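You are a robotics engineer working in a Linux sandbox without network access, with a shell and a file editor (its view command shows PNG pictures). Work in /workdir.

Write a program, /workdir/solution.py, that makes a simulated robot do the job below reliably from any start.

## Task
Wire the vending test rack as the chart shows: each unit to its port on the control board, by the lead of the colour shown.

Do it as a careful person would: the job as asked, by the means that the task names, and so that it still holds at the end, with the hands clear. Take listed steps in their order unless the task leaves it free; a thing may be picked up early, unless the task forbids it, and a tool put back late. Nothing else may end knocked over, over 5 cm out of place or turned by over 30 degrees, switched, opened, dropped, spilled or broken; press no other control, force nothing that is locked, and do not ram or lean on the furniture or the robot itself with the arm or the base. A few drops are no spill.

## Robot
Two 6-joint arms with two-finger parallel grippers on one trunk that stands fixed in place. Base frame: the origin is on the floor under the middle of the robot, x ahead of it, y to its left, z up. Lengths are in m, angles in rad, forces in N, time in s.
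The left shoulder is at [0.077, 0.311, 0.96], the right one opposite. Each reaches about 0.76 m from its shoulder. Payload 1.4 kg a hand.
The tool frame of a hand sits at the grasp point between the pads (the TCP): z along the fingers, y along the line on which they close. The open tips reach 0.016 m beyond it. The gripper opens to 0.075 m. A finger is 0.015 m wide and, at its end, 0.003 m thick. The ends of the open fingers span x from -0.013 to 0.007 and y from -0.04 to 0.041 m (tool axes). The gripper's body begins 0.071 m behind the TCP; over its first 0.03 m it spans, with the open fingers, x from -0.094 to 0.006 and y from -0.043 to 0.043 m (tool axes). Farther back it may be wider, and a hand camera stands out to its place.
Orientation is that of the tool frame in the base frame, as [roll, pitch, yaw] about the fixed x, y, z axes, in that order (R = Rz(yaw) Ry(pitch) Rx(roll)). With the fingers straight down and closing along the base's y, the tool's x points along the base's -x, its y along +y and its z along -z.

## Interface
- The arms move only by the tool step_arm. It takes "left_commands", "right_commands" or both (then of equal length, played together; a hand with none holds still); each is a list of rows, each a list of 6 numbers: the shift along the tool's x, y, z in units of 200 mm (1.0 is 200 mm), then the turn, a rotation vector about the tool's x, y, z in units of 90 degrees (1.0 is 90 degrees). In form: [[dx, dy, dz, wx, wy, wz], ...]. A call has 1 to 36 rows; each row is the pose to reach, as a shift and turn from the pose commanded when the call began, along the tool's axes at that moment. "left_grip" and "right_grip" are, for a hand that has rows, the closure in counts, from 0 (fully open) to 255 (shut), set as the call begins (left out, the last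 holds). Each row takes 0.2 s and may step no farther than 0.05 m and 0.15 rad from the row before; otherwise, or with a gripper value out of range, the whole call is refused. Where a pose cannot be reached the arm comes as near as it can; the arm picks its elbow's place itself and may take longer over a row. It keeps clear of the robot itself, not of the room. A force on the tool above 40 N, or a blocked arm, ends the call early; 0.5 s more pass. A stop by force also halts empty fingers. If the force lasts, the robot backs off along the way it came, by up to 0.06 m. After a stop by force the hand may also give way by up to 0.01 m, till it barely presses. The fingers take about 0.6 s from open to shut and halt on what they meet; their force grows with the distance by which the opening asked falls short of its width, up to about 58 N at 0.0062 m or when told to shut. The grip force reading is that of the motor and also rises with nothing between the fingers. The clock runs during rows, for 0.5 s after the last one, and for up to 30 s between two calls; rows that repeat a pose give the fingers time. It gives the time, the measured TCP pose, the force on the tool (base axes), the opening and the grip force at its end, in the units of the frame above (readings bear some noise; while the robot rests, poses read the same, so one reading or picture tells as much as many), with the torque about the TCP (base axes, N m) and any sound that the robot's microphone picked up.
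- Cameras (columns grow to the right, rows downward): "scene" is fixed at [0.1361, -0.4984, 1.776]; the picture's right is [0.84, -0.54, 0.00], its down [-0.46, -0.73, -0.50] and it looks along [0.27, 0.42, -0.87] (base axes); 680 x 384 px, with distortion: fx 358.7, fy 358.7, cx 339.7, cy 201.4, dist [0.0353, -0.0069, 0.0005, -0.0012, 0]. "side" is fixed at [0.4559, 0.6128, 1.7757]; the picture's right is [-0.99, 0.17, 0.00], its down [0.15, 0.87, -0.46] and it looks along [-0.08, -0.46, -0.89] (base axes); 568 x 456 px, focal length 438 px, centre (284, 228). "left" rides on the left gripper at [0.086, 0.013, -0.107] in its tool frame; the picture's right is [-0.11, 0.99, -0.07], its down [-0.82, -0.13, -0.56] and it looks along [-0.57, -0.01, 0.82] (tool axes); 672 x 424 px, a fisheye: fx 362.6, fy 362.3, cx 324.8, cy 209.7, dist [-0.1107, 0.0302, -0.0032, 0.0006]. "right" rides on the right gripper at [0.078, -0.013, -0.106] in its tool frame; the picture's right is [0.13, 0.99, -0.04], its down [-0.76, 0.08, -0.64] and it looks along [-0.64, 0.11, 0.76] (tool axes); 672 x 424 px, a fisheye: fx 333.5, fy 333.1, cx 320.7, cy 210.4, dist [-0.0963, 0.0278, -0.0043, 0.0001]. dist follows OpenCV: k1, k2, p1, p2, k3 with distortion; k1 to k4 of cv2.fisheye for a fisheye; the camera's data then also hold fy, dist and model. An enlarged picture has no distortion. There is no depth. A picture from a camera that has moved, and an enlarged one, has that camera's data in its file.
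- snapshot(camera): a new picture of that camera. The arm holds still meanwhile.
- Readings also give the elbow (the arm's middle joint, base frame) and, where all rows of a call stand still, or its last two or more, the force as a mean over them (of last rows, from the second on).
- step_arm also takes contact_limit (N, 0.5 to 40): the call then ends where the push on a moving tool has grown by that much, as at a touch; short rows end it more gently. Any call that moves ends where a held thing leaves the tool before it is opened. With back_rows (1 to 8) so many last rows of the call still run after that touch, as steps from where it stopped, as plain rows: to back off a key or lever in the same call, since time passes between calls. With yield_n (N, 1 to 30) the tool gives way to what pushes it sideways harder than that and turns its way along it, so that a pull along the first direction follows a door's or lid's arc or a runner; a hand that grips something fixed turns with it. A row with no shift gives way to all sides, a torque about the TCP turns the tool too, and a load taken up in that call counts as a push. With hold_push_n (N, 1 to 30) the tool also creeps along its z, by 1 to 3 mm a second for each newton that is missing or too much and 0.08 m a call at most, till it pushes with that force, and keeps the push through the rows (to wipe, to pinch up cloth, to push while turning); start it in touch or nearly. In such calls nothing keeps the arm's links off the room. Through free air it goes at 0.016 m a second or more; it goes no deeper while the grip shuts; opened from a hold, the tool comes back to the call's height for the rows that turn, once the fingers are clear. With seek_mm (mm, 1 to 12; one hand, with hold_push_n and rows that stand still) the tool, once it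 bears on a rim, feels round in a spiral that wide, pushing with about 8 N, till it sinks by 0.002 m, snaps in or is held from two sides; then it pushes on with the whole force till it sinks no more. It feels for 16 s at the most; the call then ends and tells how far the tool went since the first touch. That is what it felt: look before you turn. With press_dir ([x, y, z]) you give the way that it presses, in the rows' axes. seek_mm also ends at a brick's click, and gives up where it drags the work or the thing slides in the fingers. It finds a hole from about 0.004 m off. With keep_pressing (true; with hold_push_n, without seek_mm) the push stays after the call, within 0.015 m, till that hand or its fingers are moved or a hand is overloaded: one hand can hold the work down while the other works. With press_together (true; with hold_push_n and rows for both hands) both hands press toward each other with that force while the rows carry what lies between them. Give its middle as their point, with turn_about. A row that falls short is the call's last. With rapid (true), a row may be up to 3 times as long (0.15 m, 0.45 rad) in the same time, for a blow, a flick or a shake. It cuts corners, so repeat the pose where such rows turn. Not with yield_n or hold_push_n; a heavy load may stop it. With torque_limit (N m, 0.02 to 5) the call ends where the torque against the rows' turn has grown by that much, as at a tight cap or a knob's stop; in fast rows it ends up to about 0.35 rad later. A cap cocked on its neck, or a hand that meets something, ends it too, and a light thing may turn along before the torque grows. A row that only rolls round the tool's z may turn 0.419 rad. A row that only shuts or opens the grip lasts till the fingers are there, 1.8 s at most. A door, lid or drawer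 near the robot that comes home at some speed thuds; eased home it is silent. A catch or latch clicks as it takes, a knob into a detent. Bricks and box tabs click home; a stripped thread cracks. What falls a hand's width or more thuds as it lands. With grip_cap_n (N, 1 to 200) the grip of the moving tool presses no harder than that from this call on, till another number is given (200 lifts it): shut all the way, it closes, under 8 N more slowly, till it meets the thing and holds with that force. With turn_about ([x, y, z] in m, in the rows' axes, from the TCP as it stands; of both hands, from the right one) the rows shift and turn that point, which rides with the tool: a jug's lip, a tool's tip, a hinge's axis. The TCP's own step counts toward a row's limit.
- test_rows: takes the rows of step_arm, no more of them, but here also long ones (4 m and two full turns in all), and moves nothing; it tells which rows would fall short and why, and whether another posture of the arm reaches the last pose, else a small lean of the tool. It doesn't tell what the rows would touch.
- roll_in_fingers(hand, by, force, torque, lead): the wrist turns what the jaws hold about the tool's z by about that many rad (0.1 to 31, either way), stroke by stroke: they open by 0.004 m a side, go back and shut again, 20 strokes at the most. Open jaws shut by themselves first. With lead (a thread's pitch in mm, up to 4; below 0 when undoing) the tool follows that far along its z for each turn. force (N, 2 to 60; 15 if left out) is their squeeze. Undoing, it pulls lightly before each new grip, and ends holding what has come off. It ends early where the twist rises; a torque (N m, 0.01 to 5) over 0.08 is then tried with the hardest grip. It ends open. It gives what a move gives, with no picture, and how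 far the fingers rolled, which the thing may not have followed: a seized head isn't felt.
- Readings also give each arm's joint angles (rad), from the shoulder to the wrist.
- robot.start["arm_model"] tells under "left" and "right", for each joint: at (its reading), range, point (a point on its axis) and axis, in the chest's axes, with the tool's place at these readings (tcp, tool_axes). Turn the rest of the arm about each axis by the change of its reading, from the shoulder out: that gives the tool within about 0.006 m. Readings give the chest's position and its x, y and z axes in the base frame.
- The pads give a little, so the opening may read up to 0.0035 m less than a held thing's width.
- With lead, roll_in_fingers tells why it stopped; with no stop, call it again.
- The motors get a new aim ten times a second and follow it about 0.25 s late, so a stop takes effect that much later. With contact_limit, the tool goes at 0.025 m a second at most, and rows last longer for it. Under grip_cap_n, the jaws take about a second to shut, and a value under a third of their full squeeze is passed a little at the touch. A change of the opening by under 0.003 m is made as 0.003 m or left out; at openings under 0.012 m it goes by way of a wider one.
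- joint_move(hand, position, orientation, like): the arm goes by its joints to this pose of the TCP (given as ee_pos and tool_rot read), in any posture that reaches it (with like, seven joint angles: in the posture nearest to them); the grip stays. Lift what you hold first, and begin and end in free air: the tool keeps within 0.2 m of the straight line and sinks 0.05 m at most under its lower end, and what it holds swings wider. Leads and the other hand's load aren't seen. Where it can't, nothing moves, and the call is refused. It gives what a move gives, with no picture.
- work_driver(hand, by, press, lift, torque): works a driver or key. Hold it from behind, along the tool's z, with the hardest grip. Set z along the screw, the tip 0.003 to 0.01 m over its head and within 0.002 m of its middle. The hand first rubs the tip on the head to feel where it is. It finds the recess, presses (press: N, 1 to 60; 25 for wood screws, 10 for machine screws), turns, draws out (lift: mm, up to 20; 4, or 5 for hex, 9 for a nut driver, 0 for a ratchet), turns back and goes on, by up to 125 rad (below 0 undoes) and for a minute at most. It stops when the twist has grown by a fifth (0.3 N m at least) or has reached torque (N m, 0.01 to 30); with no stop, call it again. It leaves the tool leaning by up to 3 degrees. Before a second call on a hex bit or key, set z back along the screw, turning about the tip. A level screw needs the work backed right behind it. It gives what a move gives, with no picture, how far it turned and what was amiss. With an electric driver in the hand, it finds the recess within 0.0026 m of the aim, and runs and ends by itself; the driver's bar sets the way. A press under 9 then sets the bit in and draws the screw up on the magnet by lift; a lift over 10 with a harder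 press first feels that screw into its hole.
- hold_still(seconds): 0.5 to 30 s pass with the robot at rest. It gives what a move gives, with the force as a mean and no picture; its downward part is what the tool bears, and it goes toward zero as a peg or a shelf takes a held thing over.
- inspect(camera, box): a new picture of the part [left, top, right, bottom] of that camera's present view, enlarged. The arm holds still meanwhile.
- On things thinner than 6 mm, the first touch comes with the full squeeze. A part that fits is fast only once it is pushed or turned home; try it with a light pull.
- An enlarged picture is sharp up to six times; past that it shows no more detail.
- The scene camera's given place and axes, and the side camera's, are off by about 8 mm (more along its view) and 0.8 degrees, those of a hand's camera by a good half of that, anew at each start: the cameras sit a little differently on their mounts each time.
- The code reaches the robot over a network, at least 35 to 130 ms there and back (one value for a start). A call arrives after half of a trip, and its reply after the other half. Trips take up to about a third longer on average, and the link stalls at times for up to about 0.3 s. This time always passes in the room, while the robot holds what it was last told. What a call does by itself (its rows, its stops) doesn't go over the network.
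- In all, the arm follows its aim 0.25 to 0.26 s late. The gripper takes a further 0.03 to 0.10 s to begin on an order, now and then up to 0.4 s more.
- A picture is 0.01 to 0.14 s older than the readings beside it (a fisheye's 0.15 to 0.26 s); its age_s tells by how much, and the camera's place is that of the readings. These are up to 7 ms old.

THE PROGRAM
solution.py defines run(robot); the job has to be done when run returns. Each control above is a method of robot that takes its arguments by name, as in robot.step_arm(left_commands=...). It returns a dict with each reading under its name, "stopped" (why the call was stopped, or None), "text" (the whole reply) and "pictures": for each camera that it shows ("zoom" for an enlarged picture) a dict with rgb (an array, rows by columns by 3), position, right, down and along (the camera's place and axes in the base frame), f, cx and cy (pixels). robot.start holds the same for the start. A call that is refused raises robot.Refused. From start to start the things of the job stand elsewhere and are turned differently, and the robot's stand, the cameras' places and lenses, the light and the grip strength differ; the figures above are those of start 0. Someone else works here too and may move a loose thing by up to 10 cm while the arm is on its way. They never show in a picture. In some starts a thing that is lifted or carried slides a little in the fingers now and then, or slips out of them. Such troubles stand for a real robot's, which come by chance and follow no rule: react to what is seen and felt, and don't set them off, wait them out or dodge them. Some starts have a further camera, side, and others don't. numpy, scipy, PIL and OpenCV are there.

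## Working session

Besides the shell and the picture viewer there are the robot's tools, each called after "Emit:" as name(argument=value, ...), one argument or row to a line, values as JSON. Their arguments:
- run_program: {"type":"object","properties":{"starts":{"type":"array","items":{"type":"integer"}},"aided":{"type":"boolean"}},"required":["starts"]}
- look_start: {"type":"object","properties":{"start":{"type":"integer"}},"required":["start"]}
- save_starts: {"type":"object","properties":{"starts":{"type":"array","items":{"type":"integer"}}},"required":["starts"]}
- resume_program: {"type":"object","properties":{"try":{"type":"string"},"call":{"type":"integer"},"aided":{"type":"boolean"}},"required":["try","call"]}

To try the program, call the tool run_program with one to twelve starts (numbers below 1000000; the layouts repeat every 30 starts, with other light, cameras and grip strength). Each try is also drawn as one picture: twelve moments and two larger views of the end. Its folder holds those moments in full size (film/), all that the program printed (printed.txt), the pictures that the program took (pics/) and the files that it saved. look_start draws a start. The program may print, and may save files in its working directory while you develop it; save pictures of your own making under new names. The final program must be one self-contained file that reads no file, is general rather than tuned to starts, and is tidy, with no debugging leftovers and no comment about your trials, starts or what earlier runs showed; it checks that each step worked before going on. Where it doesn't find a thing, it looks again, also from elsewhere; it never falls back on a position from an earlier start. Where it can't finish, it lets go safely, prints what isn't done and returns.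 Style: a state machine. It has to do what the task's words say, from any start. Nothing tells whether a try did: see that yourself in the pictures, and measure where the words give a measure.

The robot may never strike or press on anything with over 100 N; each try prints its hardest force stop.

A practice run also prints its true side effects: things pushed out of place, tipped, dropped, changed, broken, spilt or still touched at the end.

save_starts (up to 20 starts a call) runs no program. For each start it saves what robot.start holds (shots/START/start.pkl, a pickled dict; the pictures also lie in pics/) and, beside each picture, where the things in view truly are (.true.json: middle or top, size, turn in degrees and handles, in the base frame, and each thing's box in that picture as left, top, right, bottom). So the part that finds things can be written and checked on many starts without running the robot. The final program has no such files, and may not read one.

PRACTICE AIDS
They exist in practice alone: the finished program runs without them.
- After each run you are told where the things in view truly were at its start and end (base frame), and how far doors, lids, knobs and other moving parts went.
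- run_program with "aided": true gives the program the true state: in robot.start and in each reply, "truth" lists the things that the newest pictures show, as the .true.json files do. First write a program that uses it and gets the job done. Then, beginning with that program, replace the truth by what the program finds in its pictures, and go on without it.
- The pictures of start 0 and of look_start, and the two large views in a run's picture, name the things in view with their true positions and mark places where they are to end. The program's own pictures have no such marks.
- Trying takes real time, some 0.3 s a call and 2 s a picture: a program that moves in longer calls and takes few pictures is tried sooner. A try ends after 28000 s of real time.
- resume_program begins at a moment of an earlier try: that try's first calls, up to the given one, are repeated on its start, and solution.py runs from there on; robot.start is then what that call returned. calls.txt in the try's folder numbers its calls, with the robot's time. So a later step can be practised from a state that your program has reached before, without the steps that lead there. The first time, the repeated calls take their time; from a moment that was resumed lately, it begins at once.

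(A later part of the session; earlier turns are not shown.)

```bash
cd /workdir && cat dev/p8_job.py
```

```text
# ---------------------------------------------------------------------------------------------- the job

# Poses of the left hand as (x, y, z, heading, lean); the right hand mirrors them.
FIRST_SIGHTS = ((0.38, 0.1, 0.94, 0, 28), (0.3, 0.15, 0.97, -10, 35), (0.44, 0.1, 0.97, -15, 30))
RACK_SIGHTS = ((-0.1, 0, 0.13, 0, 38), (-0.09, 0.13, 0.12, -10, 38), (-0.1, 0.28, 0.17, -30, 25),
               (0.04, 0.44, 0.16, 0, 15), (0.02, 0.42, 0.16, 0, 15), (-0.09, 0.14, 0.24, -5, 15))
CHART_SIGHTS = ((-0.07, 0.03, 0.32, 0, 55), (-0.1, 0.12, 0.36, -10, 50), (-0.04, -0.03, 0.34, -5, 45))
LOOKOUTS = (((-0.06, 0.15, 0.25, 0, 5), (-0.1, 0.13, 0)), ((0.04, 0.33, 0.25, 0, 25), (0.15, 0.36, 0)),
            ((0.04, 0.48, 0.25, -10, 25), (0.1, 0.46, 0)), ((-0.03, 0.3, 0.24, -10, 12), (-0.07, 0.29, 0)),
            ((0.1, 0.33, 0.26, -65, 20), (0.15, 0.29, 0)), ((-0.05, 0.03, 0.2, -20, 20), (-0.09, 0.03, 0)),
            ((0.2, 0.3, 0.36, 0, 25), (0.38, 0.3, 0)))
SOCKET_SIGHTS = ((-0.035, 0, 0.13, 32), (-0.03, 0.04, 0.16, 20), (-0.045, -0.04, 0.12, 36))
SEARCH = 0.0015 * np.array([(0, 0), (0, 0), (0, 1), (0, -1), (1, 0), (-1, 0)])
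LEANS = (30, 20, 40, 10, 47, 0, -10)
YAWS = np.array([0, -12, 12, -24, 24, -35, 35, -45, 45])
CABLE_GRASPS = ((0.012, (20, 30, 40, 46), (0, -15, 15, -28, 28)),
                (0.008, (20, 30, *range(38, 49, 2)), range(-56, 57, 4)))
SWING_OUT = np.array([(-0.034, -0.012, 0), (-0.023, 0.015, 0), (-0.02, 0.045, 0), (-0.037, 0.07, 0)])
DRAW_IN = np.array([(-0.09, 0.016, 0), (-0.11, -0.04, 0), (-0.14, -0.1, 0)])
BESIDE_RACK = 0.42
CABLE_PINCH = 0.0009
EASY_REACH = 0.59
FLEX = 0.00022
HOME_WITHIN = 0.0026
PICKS_PER_LEAD = 20
TIPPINGS_PER_LEAD = 8


class Lead:
    def __init__(self, unit_name, colour, port):
        self.unit, self.colour, self.port = unit_name, colour, port
        self.shape = ROUND if port in ROUND_SOCKETS else FLAT
        self.span = SOCKETS[unit_name] - SOCKETS[port]
        self.picks = self.tippings = self.relandings = 0
        self.caught, self.propped, self.hangs_free = False, False, True
        self.landing = np.array([-0.02, 0.24])

    def shift_landing(self, ahead, outward):
        """Asks for the lead to be hoisted again, and to be landed this far from where it was last time."""
        self.landing = np.clip(self.landing + [ahead, outward], [-0.075, 0.17], [0.005, 0.29])
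        self.relandings, self.hangs_free = self.relandings + 1, False


class Job:
    """The state machine. Each state does one step, checks it and returns the next state."""

    def __init__(self, robot):
        self.scene = Scene()
        self.hands = [Hand(robot, name, self.scene) for name in ("left", "right")]
        self.hands[1].partner, self.hands[0].partner = self.hands
        self.hand = self.hands[0]
        self.leads = []
        self.lead = self.socket = self.grasp = self.goal = self.deferred = None
        self.misses, self.drift, self.ways_to_tip = 0, 0, []
        self.latched, self.standing_out, self.reviewed = set(), set(), set()
        self.repushes = dict.fromkeys(SOCKETS, 0)

    def use(self, hand):
        hand.partner.park()
        self.hand = hand
        return hand

    def own_hand(self):
        return self.hands[SOCKETS[self.lead.unit] < 0]

    def inserter(self, socket):
        """The hand on the lead's side, unless it would have to stretch to this socket and the other is nearer."""
        own, place = self.own_hand(), seat(socket)[:3, 3]
        return own if own.stretch(place) < max(EASY_REACH, own.partner.stretch(place)) else own.partner

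    def open_sockets(self, lead):
        return [socket for socket in (lead.port, lead.unit) if socket not in self.scene.filled]

    def calibrate(self):
        """Finds the rack with each hand, and from several sights of it how the arm and its camera truly stand."""
        for hand in self.hands:
            self.use(hand)
            sights, views = [], []
            for group in (FIRST_SIGHTS, RACK_SIGHTS):
                for sight in group:
                    hand.move(hand.mirrored(*sight), rest=1)
                    views.append(hand.picture([0, -0.2], 1.0))
                    rack = find_rack(views[-1])
                    if rack is not None:
                        sights.append((hand.angles, inv(rack) @ views[-1].camera))
                    if sights and group is FIRST_SIGHTS:
                        break
                if group is RACK_SIGHTS:
                    hand.centre_camera(views)
                if not sights or not hand.calibrate(sights):
                    return self.finish
        return self.study_chart

    def study_chart(self):
        for hand, sight in itertools.product(self.hands[::-1], CHART_SIGHTS):
            self.use(hand).travel(hand.mirrored(*sight))
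            view = hand.look(np.array([0.2, 0, 0.12]), 0.8)
            self.scene.chart = find_chart(view)
            rows = None if self.scene.chart is None else read_chart(view, self.scene.chart)
            if rows:
                self.leads = sorted((Lead(*row) for row in rows), key=lambda lead: abs(lead.span))
                return self.survey
        return self.finish

    def look_out(self, lookout):
        self.hand.travel(self.hand.mirrored(*lookout[0]), width=OPEN)
        return self.hand.look(np.multiply(lookout[1], [1, self.hand.side, 1]), 0.85)

    def survey(self):
        views = []
        for hand in self.hands[::-1]:
            self.use(hand)
            views += [self.look_out(lookout) for lookout in LOOKOUTS[:3]]
        self.scene.table_middle[:2], self.scene.table_radius = find_table(views)
        for lead in self.leads:
            found = [hit for view in views for hit in find_plugs(view, lead.colour, lead.shape, self.scene)]
            self.scene.loose[lead.colour] = [plug for plug, sureness in distinct(found)[:2] if sureness > SURE]
        return self.choose_lead

    def choose_lead(self):
        """Goes on with the first lead that is not done. When none is left, every plug gets a last look."""
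        for self.lead in self.leads:
            if self.open_sockets(self.lead) and self.lead.picks < PICKS_PER_LEAD:
                self.lead.picks += 1
                self.use(self.own_hand())
                return self.locate
        for self.socket in sorted(self.scene.filled - self.reviewed, key=SOCKETS.get):
            self.lead = next(lead for lead in self.leads if self.socket in (lead.port, lead.unit))
            self.use(self.inserter(self.socket))
            self.reviewed.add(self.socket)
            return self.check
        return self.finish

    def lookouts_near(self, plugs):
        middle = np.mean([plug[:3, 3] for plug in plugs], 0) * [1, self.hand.side, 1]
        return sorted(LOOKOUTS, key=lambda lookout: norm(middle - lookout[1]))

    def locate(self):
        """Finds the lead's loose plugs, looking first where they were last."""
        hand, lead, scene = self.hand, self.lead, self.scene
        wanted, found = len(self.open_sockets(lead)), []
        hand.overlook_rack()
        for lookout in self.lookouts_near(scene.loose[lead.colour] or [seat(lead.unit)]):
            for hit in find_plugs(self.look_out(lookout), lead.colour, lead.shape, scene)[:4]:
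                if len(found) < wanted and len(distinct(found + [hit])) > len(found):
                    hit = hit if hit[1] > SURE + 0.1 else hand.confirm(lead, hit[0])
                    found = distinct(found + [hit]) if hit[1] > SURE else found
            if len(found) == wanted:
                break
        scene.loose[lead.colour] = [plug for plug, _ in found]
        lead.hangs_free &= len(found) == wanted
        if found:
            return self.plan_drag if lead.caught else self.plan
        lead.picks += 3
        return self.plan_unplugging if wanted == 1 else self.choose_lead

    def pairs(self):
        """The loose plugs, each with the socket that leaves the cable uncrossed, in the order of work."""
        lead, plugs, sockets = self.lead, self.scene.loose[self.lead.colour], self.open_sockets(self.lead)
        if len(plugs) == 1 and in_front(plugs[0]) and abs(plugs[0][1, 3]) > 0.285:
            return [(plugs[0], sockets[-1])]
        leftward = np.cross(UP, sum(plug[:3, 0] for plug in plugs))
        pairs = list(zip(sorted(plugs, key=lambda plug: np.sign(lead.span) * plug[:3, 3] @ leftward), sockets))
        short_of_unit = sum(plug[1, 3] - SOCKETS[socket] for plug, socket in pairs) * lead.span < 0
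        return pairs[::-1] if short_of_unit and all(map(in_front, plugs)) else pairs

    def needs_hoist(self, plug):
        return len(self.open_sockets(self.lead)) == 2 and not (in_front(plug) and self.lead.hangs_free)

    def stages(self, plug, socket, reverse=False):
        """Poses before the rack, the best first, in which to lay a plug down for a better grasp."""
        side, lead = self.hand.side, self.lead
        at_socket = in_front(plug) and (socket == lead.port or not self.needs_hoist(plug))
        y = SOCKETS[socket] if at_socket else side * (0.245 if socket == lead.port else 0.315)
        outward = np.sign(lead.span) * (1 if socket == lead.unit else -1)
        unwound = wrap(heading_of(plug) - outward) + outward
        heading = wrap(unwound / 2 + np.pi) if reverse else side * 0.25 * (not in_front(plug))
        return [level([-0.07, y + short, PLUG_HEIGHT], np.clip(heading, -most * DEG, most * DEG))
                for most in (180, 95) for short in (0, 0.07 * side)]

    def adopt(self, hand, plug, width, leans, yaws, goals, tilts=(0, -13, 13)):
        """Takes up the best of these grasps as the next one. False if none will do."""
        planned = hand.plan_grasp(plug, width, leans, yaws, goals, tilts)
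        if planned:
            self.grasp, self.goal = planned
            self.use(hand)
        return bool(planned)

    def plan(self):
        """Picks the plug to take next and where it goes: to a socket if it can, else to a better place."""
        hand, width, pairs = self.hand, self.lead.shape.width, self.pairs()
        gathered, all_seen = all(in_front(plug) for plug, _ in pairs), len(pairs) == len(self.open_sockets(self.lead))
        for plug, self.socket in pairs:
            inserter, stages = self.inserter(self.socket), self.stages(plug, self.socket)
            in_turn = all_seen if gathered else inserter is hand and plug is pairs[0][0]
            if in_turn and self.adopt(inserter, plug, width, (40, 43, 37), YAWS[:5], [seat(self.socket)]):
                return self.pick
            self.socket = None
            staged = all_seen and norm((plug - stages[0])[:2, 3]) < 0.025 and abs(heading_of(plug)) < 25 * DEG
            if not staged and self.adopt(hand, plug, width, LEANS, YAWS, stages):
                return self.pick
            if gathered and hemmed_in(plug) and self.lead.relandings < 3:
                return self.plan_relanding
        for plug, socket in pairs:
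            if self.adopt(hand, plug, width, LEANS, YAWS + 180, self.stages(plug, socket, reverse=True)):
                return self.pick
        return self.plan_drag

    def plan_relanding(self):
        """A plug lies too close to the rack for the fingers. Lifted by its other end, it is landed farther off."""
        lead = self.lead
        lead.shift_landing(-0.035, 0.02)
        if len(self.open_sockets(lead)) == 1:
            return self.plan_unplugging
        for plug, socket in self.pairs()[::-1]:
            if self.adopt(self.hand, plug, lead.shape.width, LEANS, YAWS, self.stages(plug, socket)):
                return self.pick
        return self.plan_drag

    def drag_goals(self, spot, plug):
        """Where a spot on the cable has to go, so that its plug comes to lie in the open and within reach."""
        hand, (x, y), heading = self.hand, spot[:2, 3], heading_of(spot)
        if in_front(plug):
            place = [x - 0.1 - plug[0, 3], y - 0.02 * hand.side, 0.012]
        else:
            nearer = max(0.06, hand.stretch(plug[:3, 3]) - 0.57)
            place = [max(0.02, x - nearer), hand.side * np.clip(abs(y), 0.4, 0.44), 0.012]
        return [level(place, heading - turn) for turn in (np.clip(heading_of(plug) / 2, -0.4, 0.4), heading / 2)]

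    def plan_drag(self):
        """Picks a spot to grip the cable: near a plug that cannot be grasped, or near the corner that holds it."""
        hand, lead, scene = self.hand, self.lead, self.scene
        plugs, spots = scene.loose[lead.colour], []
        views = [self.look_out(lookout) for lookout in self.lookouts_near(plugs)[:5]]
        for plug in plugs:
            cable = trace_cable(views, lead.colour, plug, scene)
            for index in range(4, min(48, len(cable) - 2), 2):
                along = cable[index - 2] - cable[index + 2]
                spot = level(cable[index] + 0.0015 * UP, wrap(2 * np.arctan2(along[1], along[0])) / 2)
                distance = norm(cable[index] - [-0.04, 0.29 * hand.side, 0]) if lead.caught else 0.005 * index
                droops = scene.inside_edge(cable[index]) < 0 and lead.picks < PICKS_PER_LEAD / 2
                if not droops and not scene.under_cable(cable[index], but=(lead.port, lead.unit)):
                    spots.append((distance + 0.03 * len(hand.failed_near(spot)), spot, plug))
        spots.sort(key=lambda ranked: ranked[0])
        rounds_foot = lead.caught and any(in_front(spot) and abs(spot[1, 3]) < FOOT_Y for _, spot, _ in spots)
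        for (width, leans, yaws), (_, spot, plug) in itertools.product(CABLE_GRASPS, spots):
            if self.adopt(hand, spot, width, leans, yaws, self.drag_goals(spot, plug), tilts=[0]):
                return self.plan_prop if rounds_foot and not lead.propped else self.drag
        return self.sweep if len(self.open_sockets(lead)) == 2 else self.plan_unplugging

    def outer_plug(self):
        return max(self.scene.loose[self.lead.colour], key=lambda plug: self.hand.side * plug[1, 3])

    def plan_prop(self):
        """The cable runs round a front foot. Before it can be dragged out, that end of the rack needs a prop."""
        side, self.deferred = self.hand.side, (self.grasp, self.goal)
        props = [level([0.06, 0.319 * side, PLUG_HEIGHT], -side * turn * DEG) for turn in (90, 82, 75)]
        if self.adopt(self.hand, self.outer_plug(), self.lead.shape.width, (43, 40, 46), YAWS, props):
            return self.pick
        return self.drag

    def sweep(self):
        """Nothing can be gripped as it lies. One fingertip swings a plug out from behind the rack, or draws
        a cable in from the table's rim."""
        hand, lead = self.hand, self.lead
        lead.picks += 1
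        plug = min(self.scene.loose[lead.colour], key=lambda plug: abs(abs(plug[1, 3]) - BESIDE_RACK))
        stroke = SWING_OUT if abs(plug[1, 3]) < BESIDE_RACK else DRAW_IN
        if not lead.caught:
            hand.stroke_table(apply(plug, stroke * [1, hand.side, 0]) * [1, 1, 0])
        lead.caught = False
        return self.choose_lead
< truncated lines 273-342 >
....askew = grasp.hold, abs(grasp.twist[1, 0]) > 0.5
        if not hand.has_plug(lead.shape):
            return self.withdraw
        hand.lift_plug(lead.shape)
        if not hand.has_plug(lead.shape):
            return self.withdraw
        self.scene.loose[lead.colour] = rest
        if lead.caught:
            return self.prop
        is_outer = any(hand.side * (grasp.plug - other)[1, 3] > 0 for other in rest)
        self.misses = self.drift = 0
        self.ways_to_tip = [-1] if is_outer and not lead.tippings else [-1, 1, -1]
        return self.hoist if self.needs_hoist(grasp.plug) else self.carry

    def withdraw(self):
        """Gives up a grasp, so that another is tried next."""
        self.hand.failed_grasps.append(self.grasp.tool())
        self.hand.let_go(0.05 * UP)
        return self.choose_lead

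    def hoist(self):
        """Lifts the lead till it hangs free."""
        hand, side = self.hand, self.hand.side
        x, y = hand.held[:2, 3] * [1, side]
        halfway = level([x - 0.03, side * (y + 0.02), 0.2], heading_of(hand.held) / 2) @ hold_at(40 * DEG)
        top = hand.aloft(np.clip(x, 0, 0.16), np.clip(y, 0.41, 0.46))
        hangs = hand.pull(shifted(hand.aim, 0.1 * UP), hand.within_reach(halfway), top)
        return self.swing_round if hangs else self.free

    def swing_round(self):
        """Takes the hanging lead round the rack's end."""
        hand, x = self.hand, min(self.lead.landing[0], -0.02)
        if not hand.has_plug(self.lead.shape) or hand.move(hand.aloft(0.06, 0.41), hand.aloft(x, 0.37), step=0.02):
            return self.recover
        return self.land

    def land(self):
        """Lowers the hanging lead till its other plug lies in front of the rack."""
        hand, (x, y) = self.hand, self.lead.landing + [0, 0 if self.socket else 0.04]
        back = 0.035 if abs(self.goal[1, 3]) > 0.31 else 0.02
        lowered = hand.within_reach(pose([x - back, hand.side * y, 0.24]) @ hold_at(40 * DEG))
        if hand.move(hand.aloft(x, y), step=0.02, rest=5) or hand.move(lowered, step=0.012):
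            return self.recover
        self.scene.loose[self.lead.colour], self.lead.hangs_free = [], True
        return self.carry if self.socket or self.lead.relandings >= 2 else self.check_landing

    def check_landing(self):
        """Looks whether the landed plug is clear of the rack, the table's edge and the place for the held one."""
        hand, lead, lowered = self.hand, self.lead, self.hand.aim
        wanted = np.array([-0.075, hand.side * (0.25 if abs(self.goal[1, 3]) > 0.31 else 0.305), 0])
        hand.move(hand.within_reach(pose(lowered[:3, 3] - 0.03 * UP, tool_axes(0, 12 * DEG))), step=0.006, rest=1)
        found = find_plugs(hand.look(wanted, 0.6), lead.colour, lead.shape, self.scene)
        hand.move(shifted(lowered, -0.03 * UP))
        errors = [(wanted - plug[:3, 3])[:2] * [1, hand.side] for plug, sureness in found if sureness > SURE]
        if not errors or (np.abs(errors[0]) < [0.032, 0.025]).all():
            return self.carry
        lead.shift_landing(*errors[0])
        return self.land

    def free(self):
        """The cable is caught under the rack: the other hand tips the rack while this one draws the lead out."""
        hand, lead, side, by_cable = self.hand, self.lead, self.hand.side, self.hand.hold is None
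        lead.hangs_free = False
        if not self.ways_to_tip or lead.tippings >= TIPPINGS_PER_LEAD or not (by_cable or hand.has_plug(lead.shape)):
            return self.put_back
        way = self.ways_to_tip.pop()
        slack = shifted(self.grasp.tool(), [-0.005, 0, 0.015 if by_cable else 0.035])
        if len(self.ways_to_tip) < 2 and lead.tippings:
            slack[:2, 3] = 0.1 if by_cable and way < 0 else np.clip(slack[0, 3] - 0.03, 0.03, 0.1), 0.38 * side
            hand.pull(*hand.way_to(hand.within_reach(slack)))
        else:
            hand.pull(slack)
        lead.tippings += 1
        hand.partner.tip_rack(way)
        height, strain = (0.06, FIRM_STRAIN) if by_cable and way > 0 else (slack[2, 3], LIGHT_STRAIN)
        hand.pull(hand.within_reach(pose([min(slack[0, 3], 0.2), 0.47 * side, height], slack[:3, :3])), strain=strain)
        length = max(norm(hand.tool[:3, 3] - [0.1, 0.3 * side, 0]), 0.17 * by_cable)
        rising = [np.clip(slack[0, 3], 0.05, 0.13), (0.3 + 0.6 * length) * side, max(0.8 * length, 0.06)]
        free = hand.pull(hand.within_reach(pose(rising, slack[:3, :3])))
        free = free and (by_cable or hand.pull(hand.aloft(0.13, 0.43)) and hand.has_plug(lead.shape))
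        hand.partner.lower_rack()
        if not free:
            return self.free
        lead.caught = False
        return self.set_aside if by_cable else self.swing_round

    def prop(self):
        """Rests the rack's end on the held plug, which keeps both feet there off the table."""
        hand, under, outward = self.hand, self.goal, 0.03 * self.hand.side * LEFT
        self.goal = shifted(under, outward)
        if not hand.pull(*hand.way_to(shifted(self.goal, 0.015 * UP) @ hand.hold)):
            return self.put_back
        if not hand.measure_hold(self.lead) or not hand.can_insert():
            return self.lay_down
        hand.partner.tip_rack(-1, LONG_STROKE)
        hand.settle(self.goal @ hand.hold, 0.002)
        self.lead.propped = hand.settle(under @ hand.hold, 0.002)
        hand.partner.lower_rack()
        hand.let_go(outward + 0.01 * UP)
        self.grasp, self.goal = self.deferred
        return self.drag if self.lead.propped else self.choose_lead

    def put_back(self):
        self.hand.pull(shifted(self.grasp.tool(), 0.03 * UP), shifted(self.grasp.tool(), 0.003 * UP))
        self.hand.let_go(0.05 * UP)
        self.lead.picks += 1
        self.lead.caught = True
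        return self.choose_lead

    def carry(self):
        """Brings the plug to its goal. A thud tells that the other plug has gone over the table's edge."""
        hand, shape = self.hand, self.lead.shape
        offset = -(shape.nose + 0.012) * AHEAD if self.socket else 0.03 * UP
        hand.thuds = 0
        hand.travel(shifted(self.goal, offset + 0.015 * (UP - AHEAD)) @ hand.hold, step=0.02)
        if not hand.has_plug(shape) or self.socket and not hand.sight_rack():
            return self.recover
        if hand.thuds and not self.socket and len(self.open_sockets(self.lead)) == 2 and self.lead.relandings < 3:
            self.lead.shift_landing(0.025, 0)
            self.ways_to_tip = []
            return self.hoist
        hand.measure_hold(self.lead)
        hand.correct(shifted(self.goal, offset) @ hand.hold)
        return self.align if self.socket else self.lay_down

    def lay_down(self):
        hand = self.hand
        hand.correct(shifted(self.goal, 0.002 * UP) @ hand.hold)
        self.scene.loose[self.lead.colour].append(hand.held)
        hand.let_go(0.05 * UP)
        return self.choose_lead

    def recover(self):
        """Puts down what is left in the fingers, to take it anew. If a twist in the cable has stood the plug on
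        edge, the cable is stretched out."""
        hand, lead = self.hand, self.lead
        hand.hold = hold_at(35 * DEG)
        self.socket, self.goal = None, pose([-0.07, np.clip(hand.tool[1, 3], -0.3, 0.3), PLUG_HEIGHT])
        hand.travel(shifted(self.goal, 0.03 * UP) @ hand.hold, step=0.02)
        if hand.has_plug(lead.shape) and hand.width < lead.shape.width - 0.003:
            outward = np.sign(self.goal[1, 3] - SOCKETS[lead.port] - lead.span / 2)
            farthest = 0.39 if len(self.open_sockets(lead)) == 1 else 0.31
            place = np.clip(self.goal[:3, 3] + [-0.01, 0.12 * outward, 0.03], -farthest, farthest)
            poses = [level(place, outward * turn * DEG) @ hand.hold for turn in (45, 25, 0)]
            hand.pull(hand.first_reached(poses, 0.03))
            self.goal = shifted(hand.aim @ inv(hand.hold), -0.03 * UP)
        return self.lay_down

    def align(self):
        """Brings the plug's tip just before the socket, a little to one side or another after a miss."""
        hand, shape = self.hand, self.lead.shape
        if self.misses >= len(SEARCH) or not hand.measure_hold(self.lead) or not hand.can_insert():
            return self.recover
        self.goal = shifted(seat(self.socket), np.r_[0, SEARCH[self.misses] - 0.6 * self.drift] + 0.0006 * UP)
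        for gap in (0.007, 0.004, 0.003, 0.0025, 0.002):
            hand.correct(shifted(self.goal, -(shape.nose + gap) * AHEAD) @ hand.hold)
            if hand.lag > 0.025 or not hand.sight_rack():
                return self.recover
            if gap < 0.005 and norm((apply(hand.held, shape.tip) - self.goal[:3, 3])[1:]) < 0.0011:
                return self.enter
        return self.back_out

    def depth(self):
        """How far the held plug's nose is in its socket."""
        return apply(self.hand.held, self.lead.shape.tip)[0]

    def press(self, force, sideways=0.0):
        along = self.hand.held[0, 3] - self.goal[0, 3] + 0.002 * (force > 0)
        return self.hand.press(shifted(self.goal, along * AHEAD), force, sideways)

    def enter(self):
        hand, shape = self.hand, self.lead.shape
        hand.snaps = 0
        hand.correct(shifted(self.goal, (0.002 - shape.nose) * AHEAD) @ hand.hold, step=0.003)
        for force in (3, 6, 9):
            self.press(force)
            if force > 3 and hand.sight_rack() and self.depth() > 0.002:
                return self.push
        self.drift = np.clip(apply(hand.held, shape.tip) - self.goal[:3, 3], -0.003, 0.003)[1:]
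        self.press(0)
        return self.back_out

    def back_out(self):
        hand = self.hand
        self.misses += 1
        for force in (-4, -8, -12):
            if self.depth() > 0.003:
                self.press(force)
        hand.move(shifted(self.goal, -(self.lead.shape.nose + 0.013) * AHEAD) @ hand.hold, rest=1)
        return self.align

    def push(self):
        """Pushes harder and harder, at last with a wiggle, till the plug snaps in. If the rack gives way first,
        later pushes bear down more."""
        hand, nose, scene = self.hand, self.lead.shape.nose, self.scene
        for force in range(10, 23 + 2 * self.repushes[self.socket], 2):
            wiggle = 2 * (force > 14) * (-1) ** (force // 2)
            if hand.snaps or self.press(force, wiggle):
                break
            if not hand.snaps and self.depth() > nose + 0.003 + FLEX * force:
                scene.sliding_force = max(scene.sliding_force - 2.5, SLIDING_FORCE - 5)
                break
        self.press(3)
        if hand.snaps:
            self.latched.add(self.socket)
        elif self.socket not in self.latched and hand.sight_rack() and self.depth() < nose - 0.002:
            return self.back_out
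        self.press(-2)
        self.press(0)
        hand.let_go([-0.015, 0, 0.04])
        return self.check

    def look_at_socket(self, lead, socket):
        """The pose of the plug in this socket, or None if none is seen there from any of three places."""
        hand = self.hand
        for x, y, z, lean in SOCKET_SIGHTS:
            hand.travel(hand.within_reach(pose([x, SOCKETS[socket] + y, z], tool_axes(0, lean * DEG))), rest=1)
            plug = hand.in_socket(lead, socket) if hand.sight_rack() else None
            if plug is not None:
                return plug
        return None

    def check(self):
        """Looks whether the plug is home. One that stands out or has not snapped in is pushed again."""
        lead, socket = self.lead, self.socket
        plug = self.look_at_socket(lead, socket)
        self.scene.filled.discard(socket)
        self.standing_out.discard(socket)
        if plug is None and socket in self.reviewed:
            self.latched.discard(socket)
            self.reviewed.discard(socket)
        if plug is not None:
            if plug[0, 3] < -BODY_HALF - HOME_WITHIN:
                self.standing_out.add(socket)
            if socket not in self.latched - self.standing_out and self.repushes[socket] < 3:
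                self.repushes[socket] += 1
                self.grasp = Grasp(pose(plug[:3, 3]), np.eye(4), hold_at(40 * DEG), lead.shape.width + 0.013)
                return self.regrip
        if plug is not None or socket in self.latched:
            self.scene.filled.add(socket)
        return self.choose_lead

    def regrip(self):
        hand, grasp = self.hand, self.grasp
        hand.travel(shifted(grasp.tool(), [-0.012, 0, 0.03]), width=grasp.opening)
        for height in (0.012, 0, 0):
            if not hand.sight_rack():
                return self.check
            hand.correct(shifted(grasp.tool(), height * UP))
        hand.grip(0)
        if not hand.has_plug(self.lead.shape):
            hand.let_go([-0.015, 0, 0.04])
            return self.check
        hand.hold, hand.snaps = inv(grasp.plug) @ hand.tool, 0
        self.goal, self.misses, self.drift = seat(self.socket), 0, 0
        return self.unplug if self.socket in self.scene.filled else self.push

    def unplug(self):
        hand, nose = self.hand, self.lead.shape.nose
        for force in range(4, 27, 2):
            if self.press(-force) or self.depth() < nose - 0.005 - FLEX * force:
                break
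        self.press(-3)
        if not hand.sight_rack() or self.depth() > 0.004:
            self.press(0)
            hand.let_go([-0.015, 0, 0.04])
            return self.check
        hand.move(shifted(self.grasp.tool(), -0.05 * AHEAD), step=0.02)
        self.scene.filled.discard(self.socket)
        self.latched.discard(self.socket)
        self.goal = self.grasp.plug = self.stages(self.goal, self.socket)[0]
        self.socket, self.ways_to_tip = None, []
        return self.hoist

    def give_up(self):
        """After a call that the robot has refused: sets the rack and a held plug down."""
        with contextlib.suppress(self.hand.robot.Refused):
            self.hand.partner.lower_rack()
            if self.hand.hold is not None:
                self.recover()()
        return self.finish

    def finish(self):
        for hand in self.hands:
            with contextlib.suppress(hand.robot.Refused):
                hand.park()
        if not self.leads:
            print("Nothing is wired: the rack or its chart could not be made out.")
        for lead in self.leads:
            for socket in (lead.port, lead.unit):
                if socket not in self.scene.filled - self.standing_out:
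                    print(f"Not done: the {lead.colour} lead is not home in {socket}.")


def in_front(plug):
    return plug[0, 3] < -0.015 and abs(plug[1, 3]) < 0.34


def hemmed_in(plug):
    return plug[0, 3] > -0.05 and abs(heading_of(plug)) < np.pi / 2


def run(robot):
    job = Job(robot)
    state = job.calibrate
    while state:
        try:
            state = state()
        except robot.Refused as refusal:
            print(f"The robot refused a call: {refusal}")
            state = job.give_up
```

```bash
cd /workdir && sed -n 268,346p dev/p8_job.py
```

```text
        stroke = SWING_OUT if abs(plug[1, 3]) < BESIDE_RACK else DRAW_IN
        if not lead.caught:
            hand.stroke_table(apply(plug, stroke * [1, hand.side, 0]) * [1, 1, 0])
        lead.caught = False
        return self.choose_lead

    def plan_unplugging(self):
        """The last plug hangs over the table's edge or is out of reach: the lead has to be lifted by its first."""
        lead = self.lead
        if lead.picks >= PICKS_PER_LEAD - 1:
            return self.choose_lead
        self.socket = lead.port if lead.port in self.scene.filled else lead.unit
        self.grasp = Grasp(seat(self.socket), np.eye(4), hold_at(40 * DEG), lead.shape.width + 0.013)
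        return self.regrip

    def drag(self):
        """Draws the lead into the open by its cable, keeping low if it has to pass under a propped foot."""
        hand, lead, grasp = self.hand, self.lead, self.grasp
        hand.travel(shifted(grasp.tool(), 0.03 * UP), width=grasp.opening)
        if not hand.settle(shifted(grasp.tool(), 0.004 * UP), 0.005):
            return self.withdraw
        hand.drive([hand.loaded(shifted(grasp.tool(), -0.003 * UP), grasp.plug[:3, 3], -2 * UP)] * 2)
        hand.grip(CABLE_PINCH)
        if hand.width > CABLE_PINCH + 0.0002:
            lead.caught = False
        else:
            hand.failed_grasps.append(grasp.tool())
        self.ways_to_tip = [1, -1, 1] if grasp.plug[0, 3] < 0.03 else [-1, 1, -1]
        lifted, end = shifted(grasp.tool(), 0.02 * UP), shifted(self.goal @ grasp.hold, 0.015 * UP)
        outward = (end - lifted)[1, 3] * LEFT
        if lead.propped:
            lead.propped = False
            follows = hand.pull(*[hand.within_reach(shifted(lifted, share * outward - 0.014 * UP)) for share in (0, 1)])
            return self.unprop if follows else self.put_back
        follows = hand.pull(lifted, hand.within_reach(shifted(lifted, 0.8 * outward)), end)
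        return self.set_aside if follows or len(self.open_sockets(lead)) == 1 else self.free

    def unprop(self):
        """Draws the cable past the front foot and then, with the rack tipped off its prop, the whole lead out,
        high enough to pass over another."""
        hand = self.hand
        near, raised, far = (hand.within_reach(pose([0.07, y * hand.side, z], hand.aim[:3, :3]))
                             for y, z in ((0.43, hand.aim[2, 3]), (0.44, 0.035), (0.55, 0.04)))
        hand.pull(near)
        hand.partner.tip_rack(-1, LONG_STROKE)
        hand.pull(raised, far)
        hand.partner.lower_rack()
        return self.set_aside

    def set_aside(self):
        self.hand.pull(self.hand.within_reach(self.goal @ self.grasp.hold))
        self.hand.let_go(0.05 * UP)
        return self.choose_lead

    def pick(self):
        """Comes down on the plug in stages, looking where it lies each time, and grips it."""
        hand, lead, grasp = self.hand, self.lead, self.grasp
        rest = [plug for plug in self.scene.loose[lead.colour] if plug is not grasp.plug]
        hand.travel(shifted(grasp.tool(), 0.045 * UP), width=grasp.opening)
        for height, reach, within in ((0.018, 0.015, 0.01), (0, 0.006, 0.0022)):
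            plug, sureness = hand.confirm(lead, grasp.plug, reach)
            if sureness > LIKELY and plug[:3, 0] @ grasp.plug[:3, 0] < 0:
                self.scene.loose[lead.colour] = rest + [plug]
                lead.picks += 1
                return self.plan if sureness > SURE and lead.picks < PICKS_PER_LEAD else self.withdraw
            if sureness > (LIKELY if norm((plug - grasp.plug)[:2, 3]) < reach / 2 else SURE + 0.05):
                hand.refit(grasp, plug)
            elif height and not hand.failed_near(grasp.plug):
                return self.withdraw
            if height and not hand.solve([grasp.tool()], 0)[1][0]:
                return self.plan_drag
            if not hand.settle(shifted(grasp.tool(), height * UP), within):
                return self.withdraw
        hand.grip(0)
        hand.hold, hand.askew = grasp.hold, abs(grasp.twist[1, 0]) > 0.5
        if not hand.has_plug(lead.shape):
            return self.withdraw
        hand.lift_plug(lead.shape)
        if not hand.has_plug(lead.shape):
```

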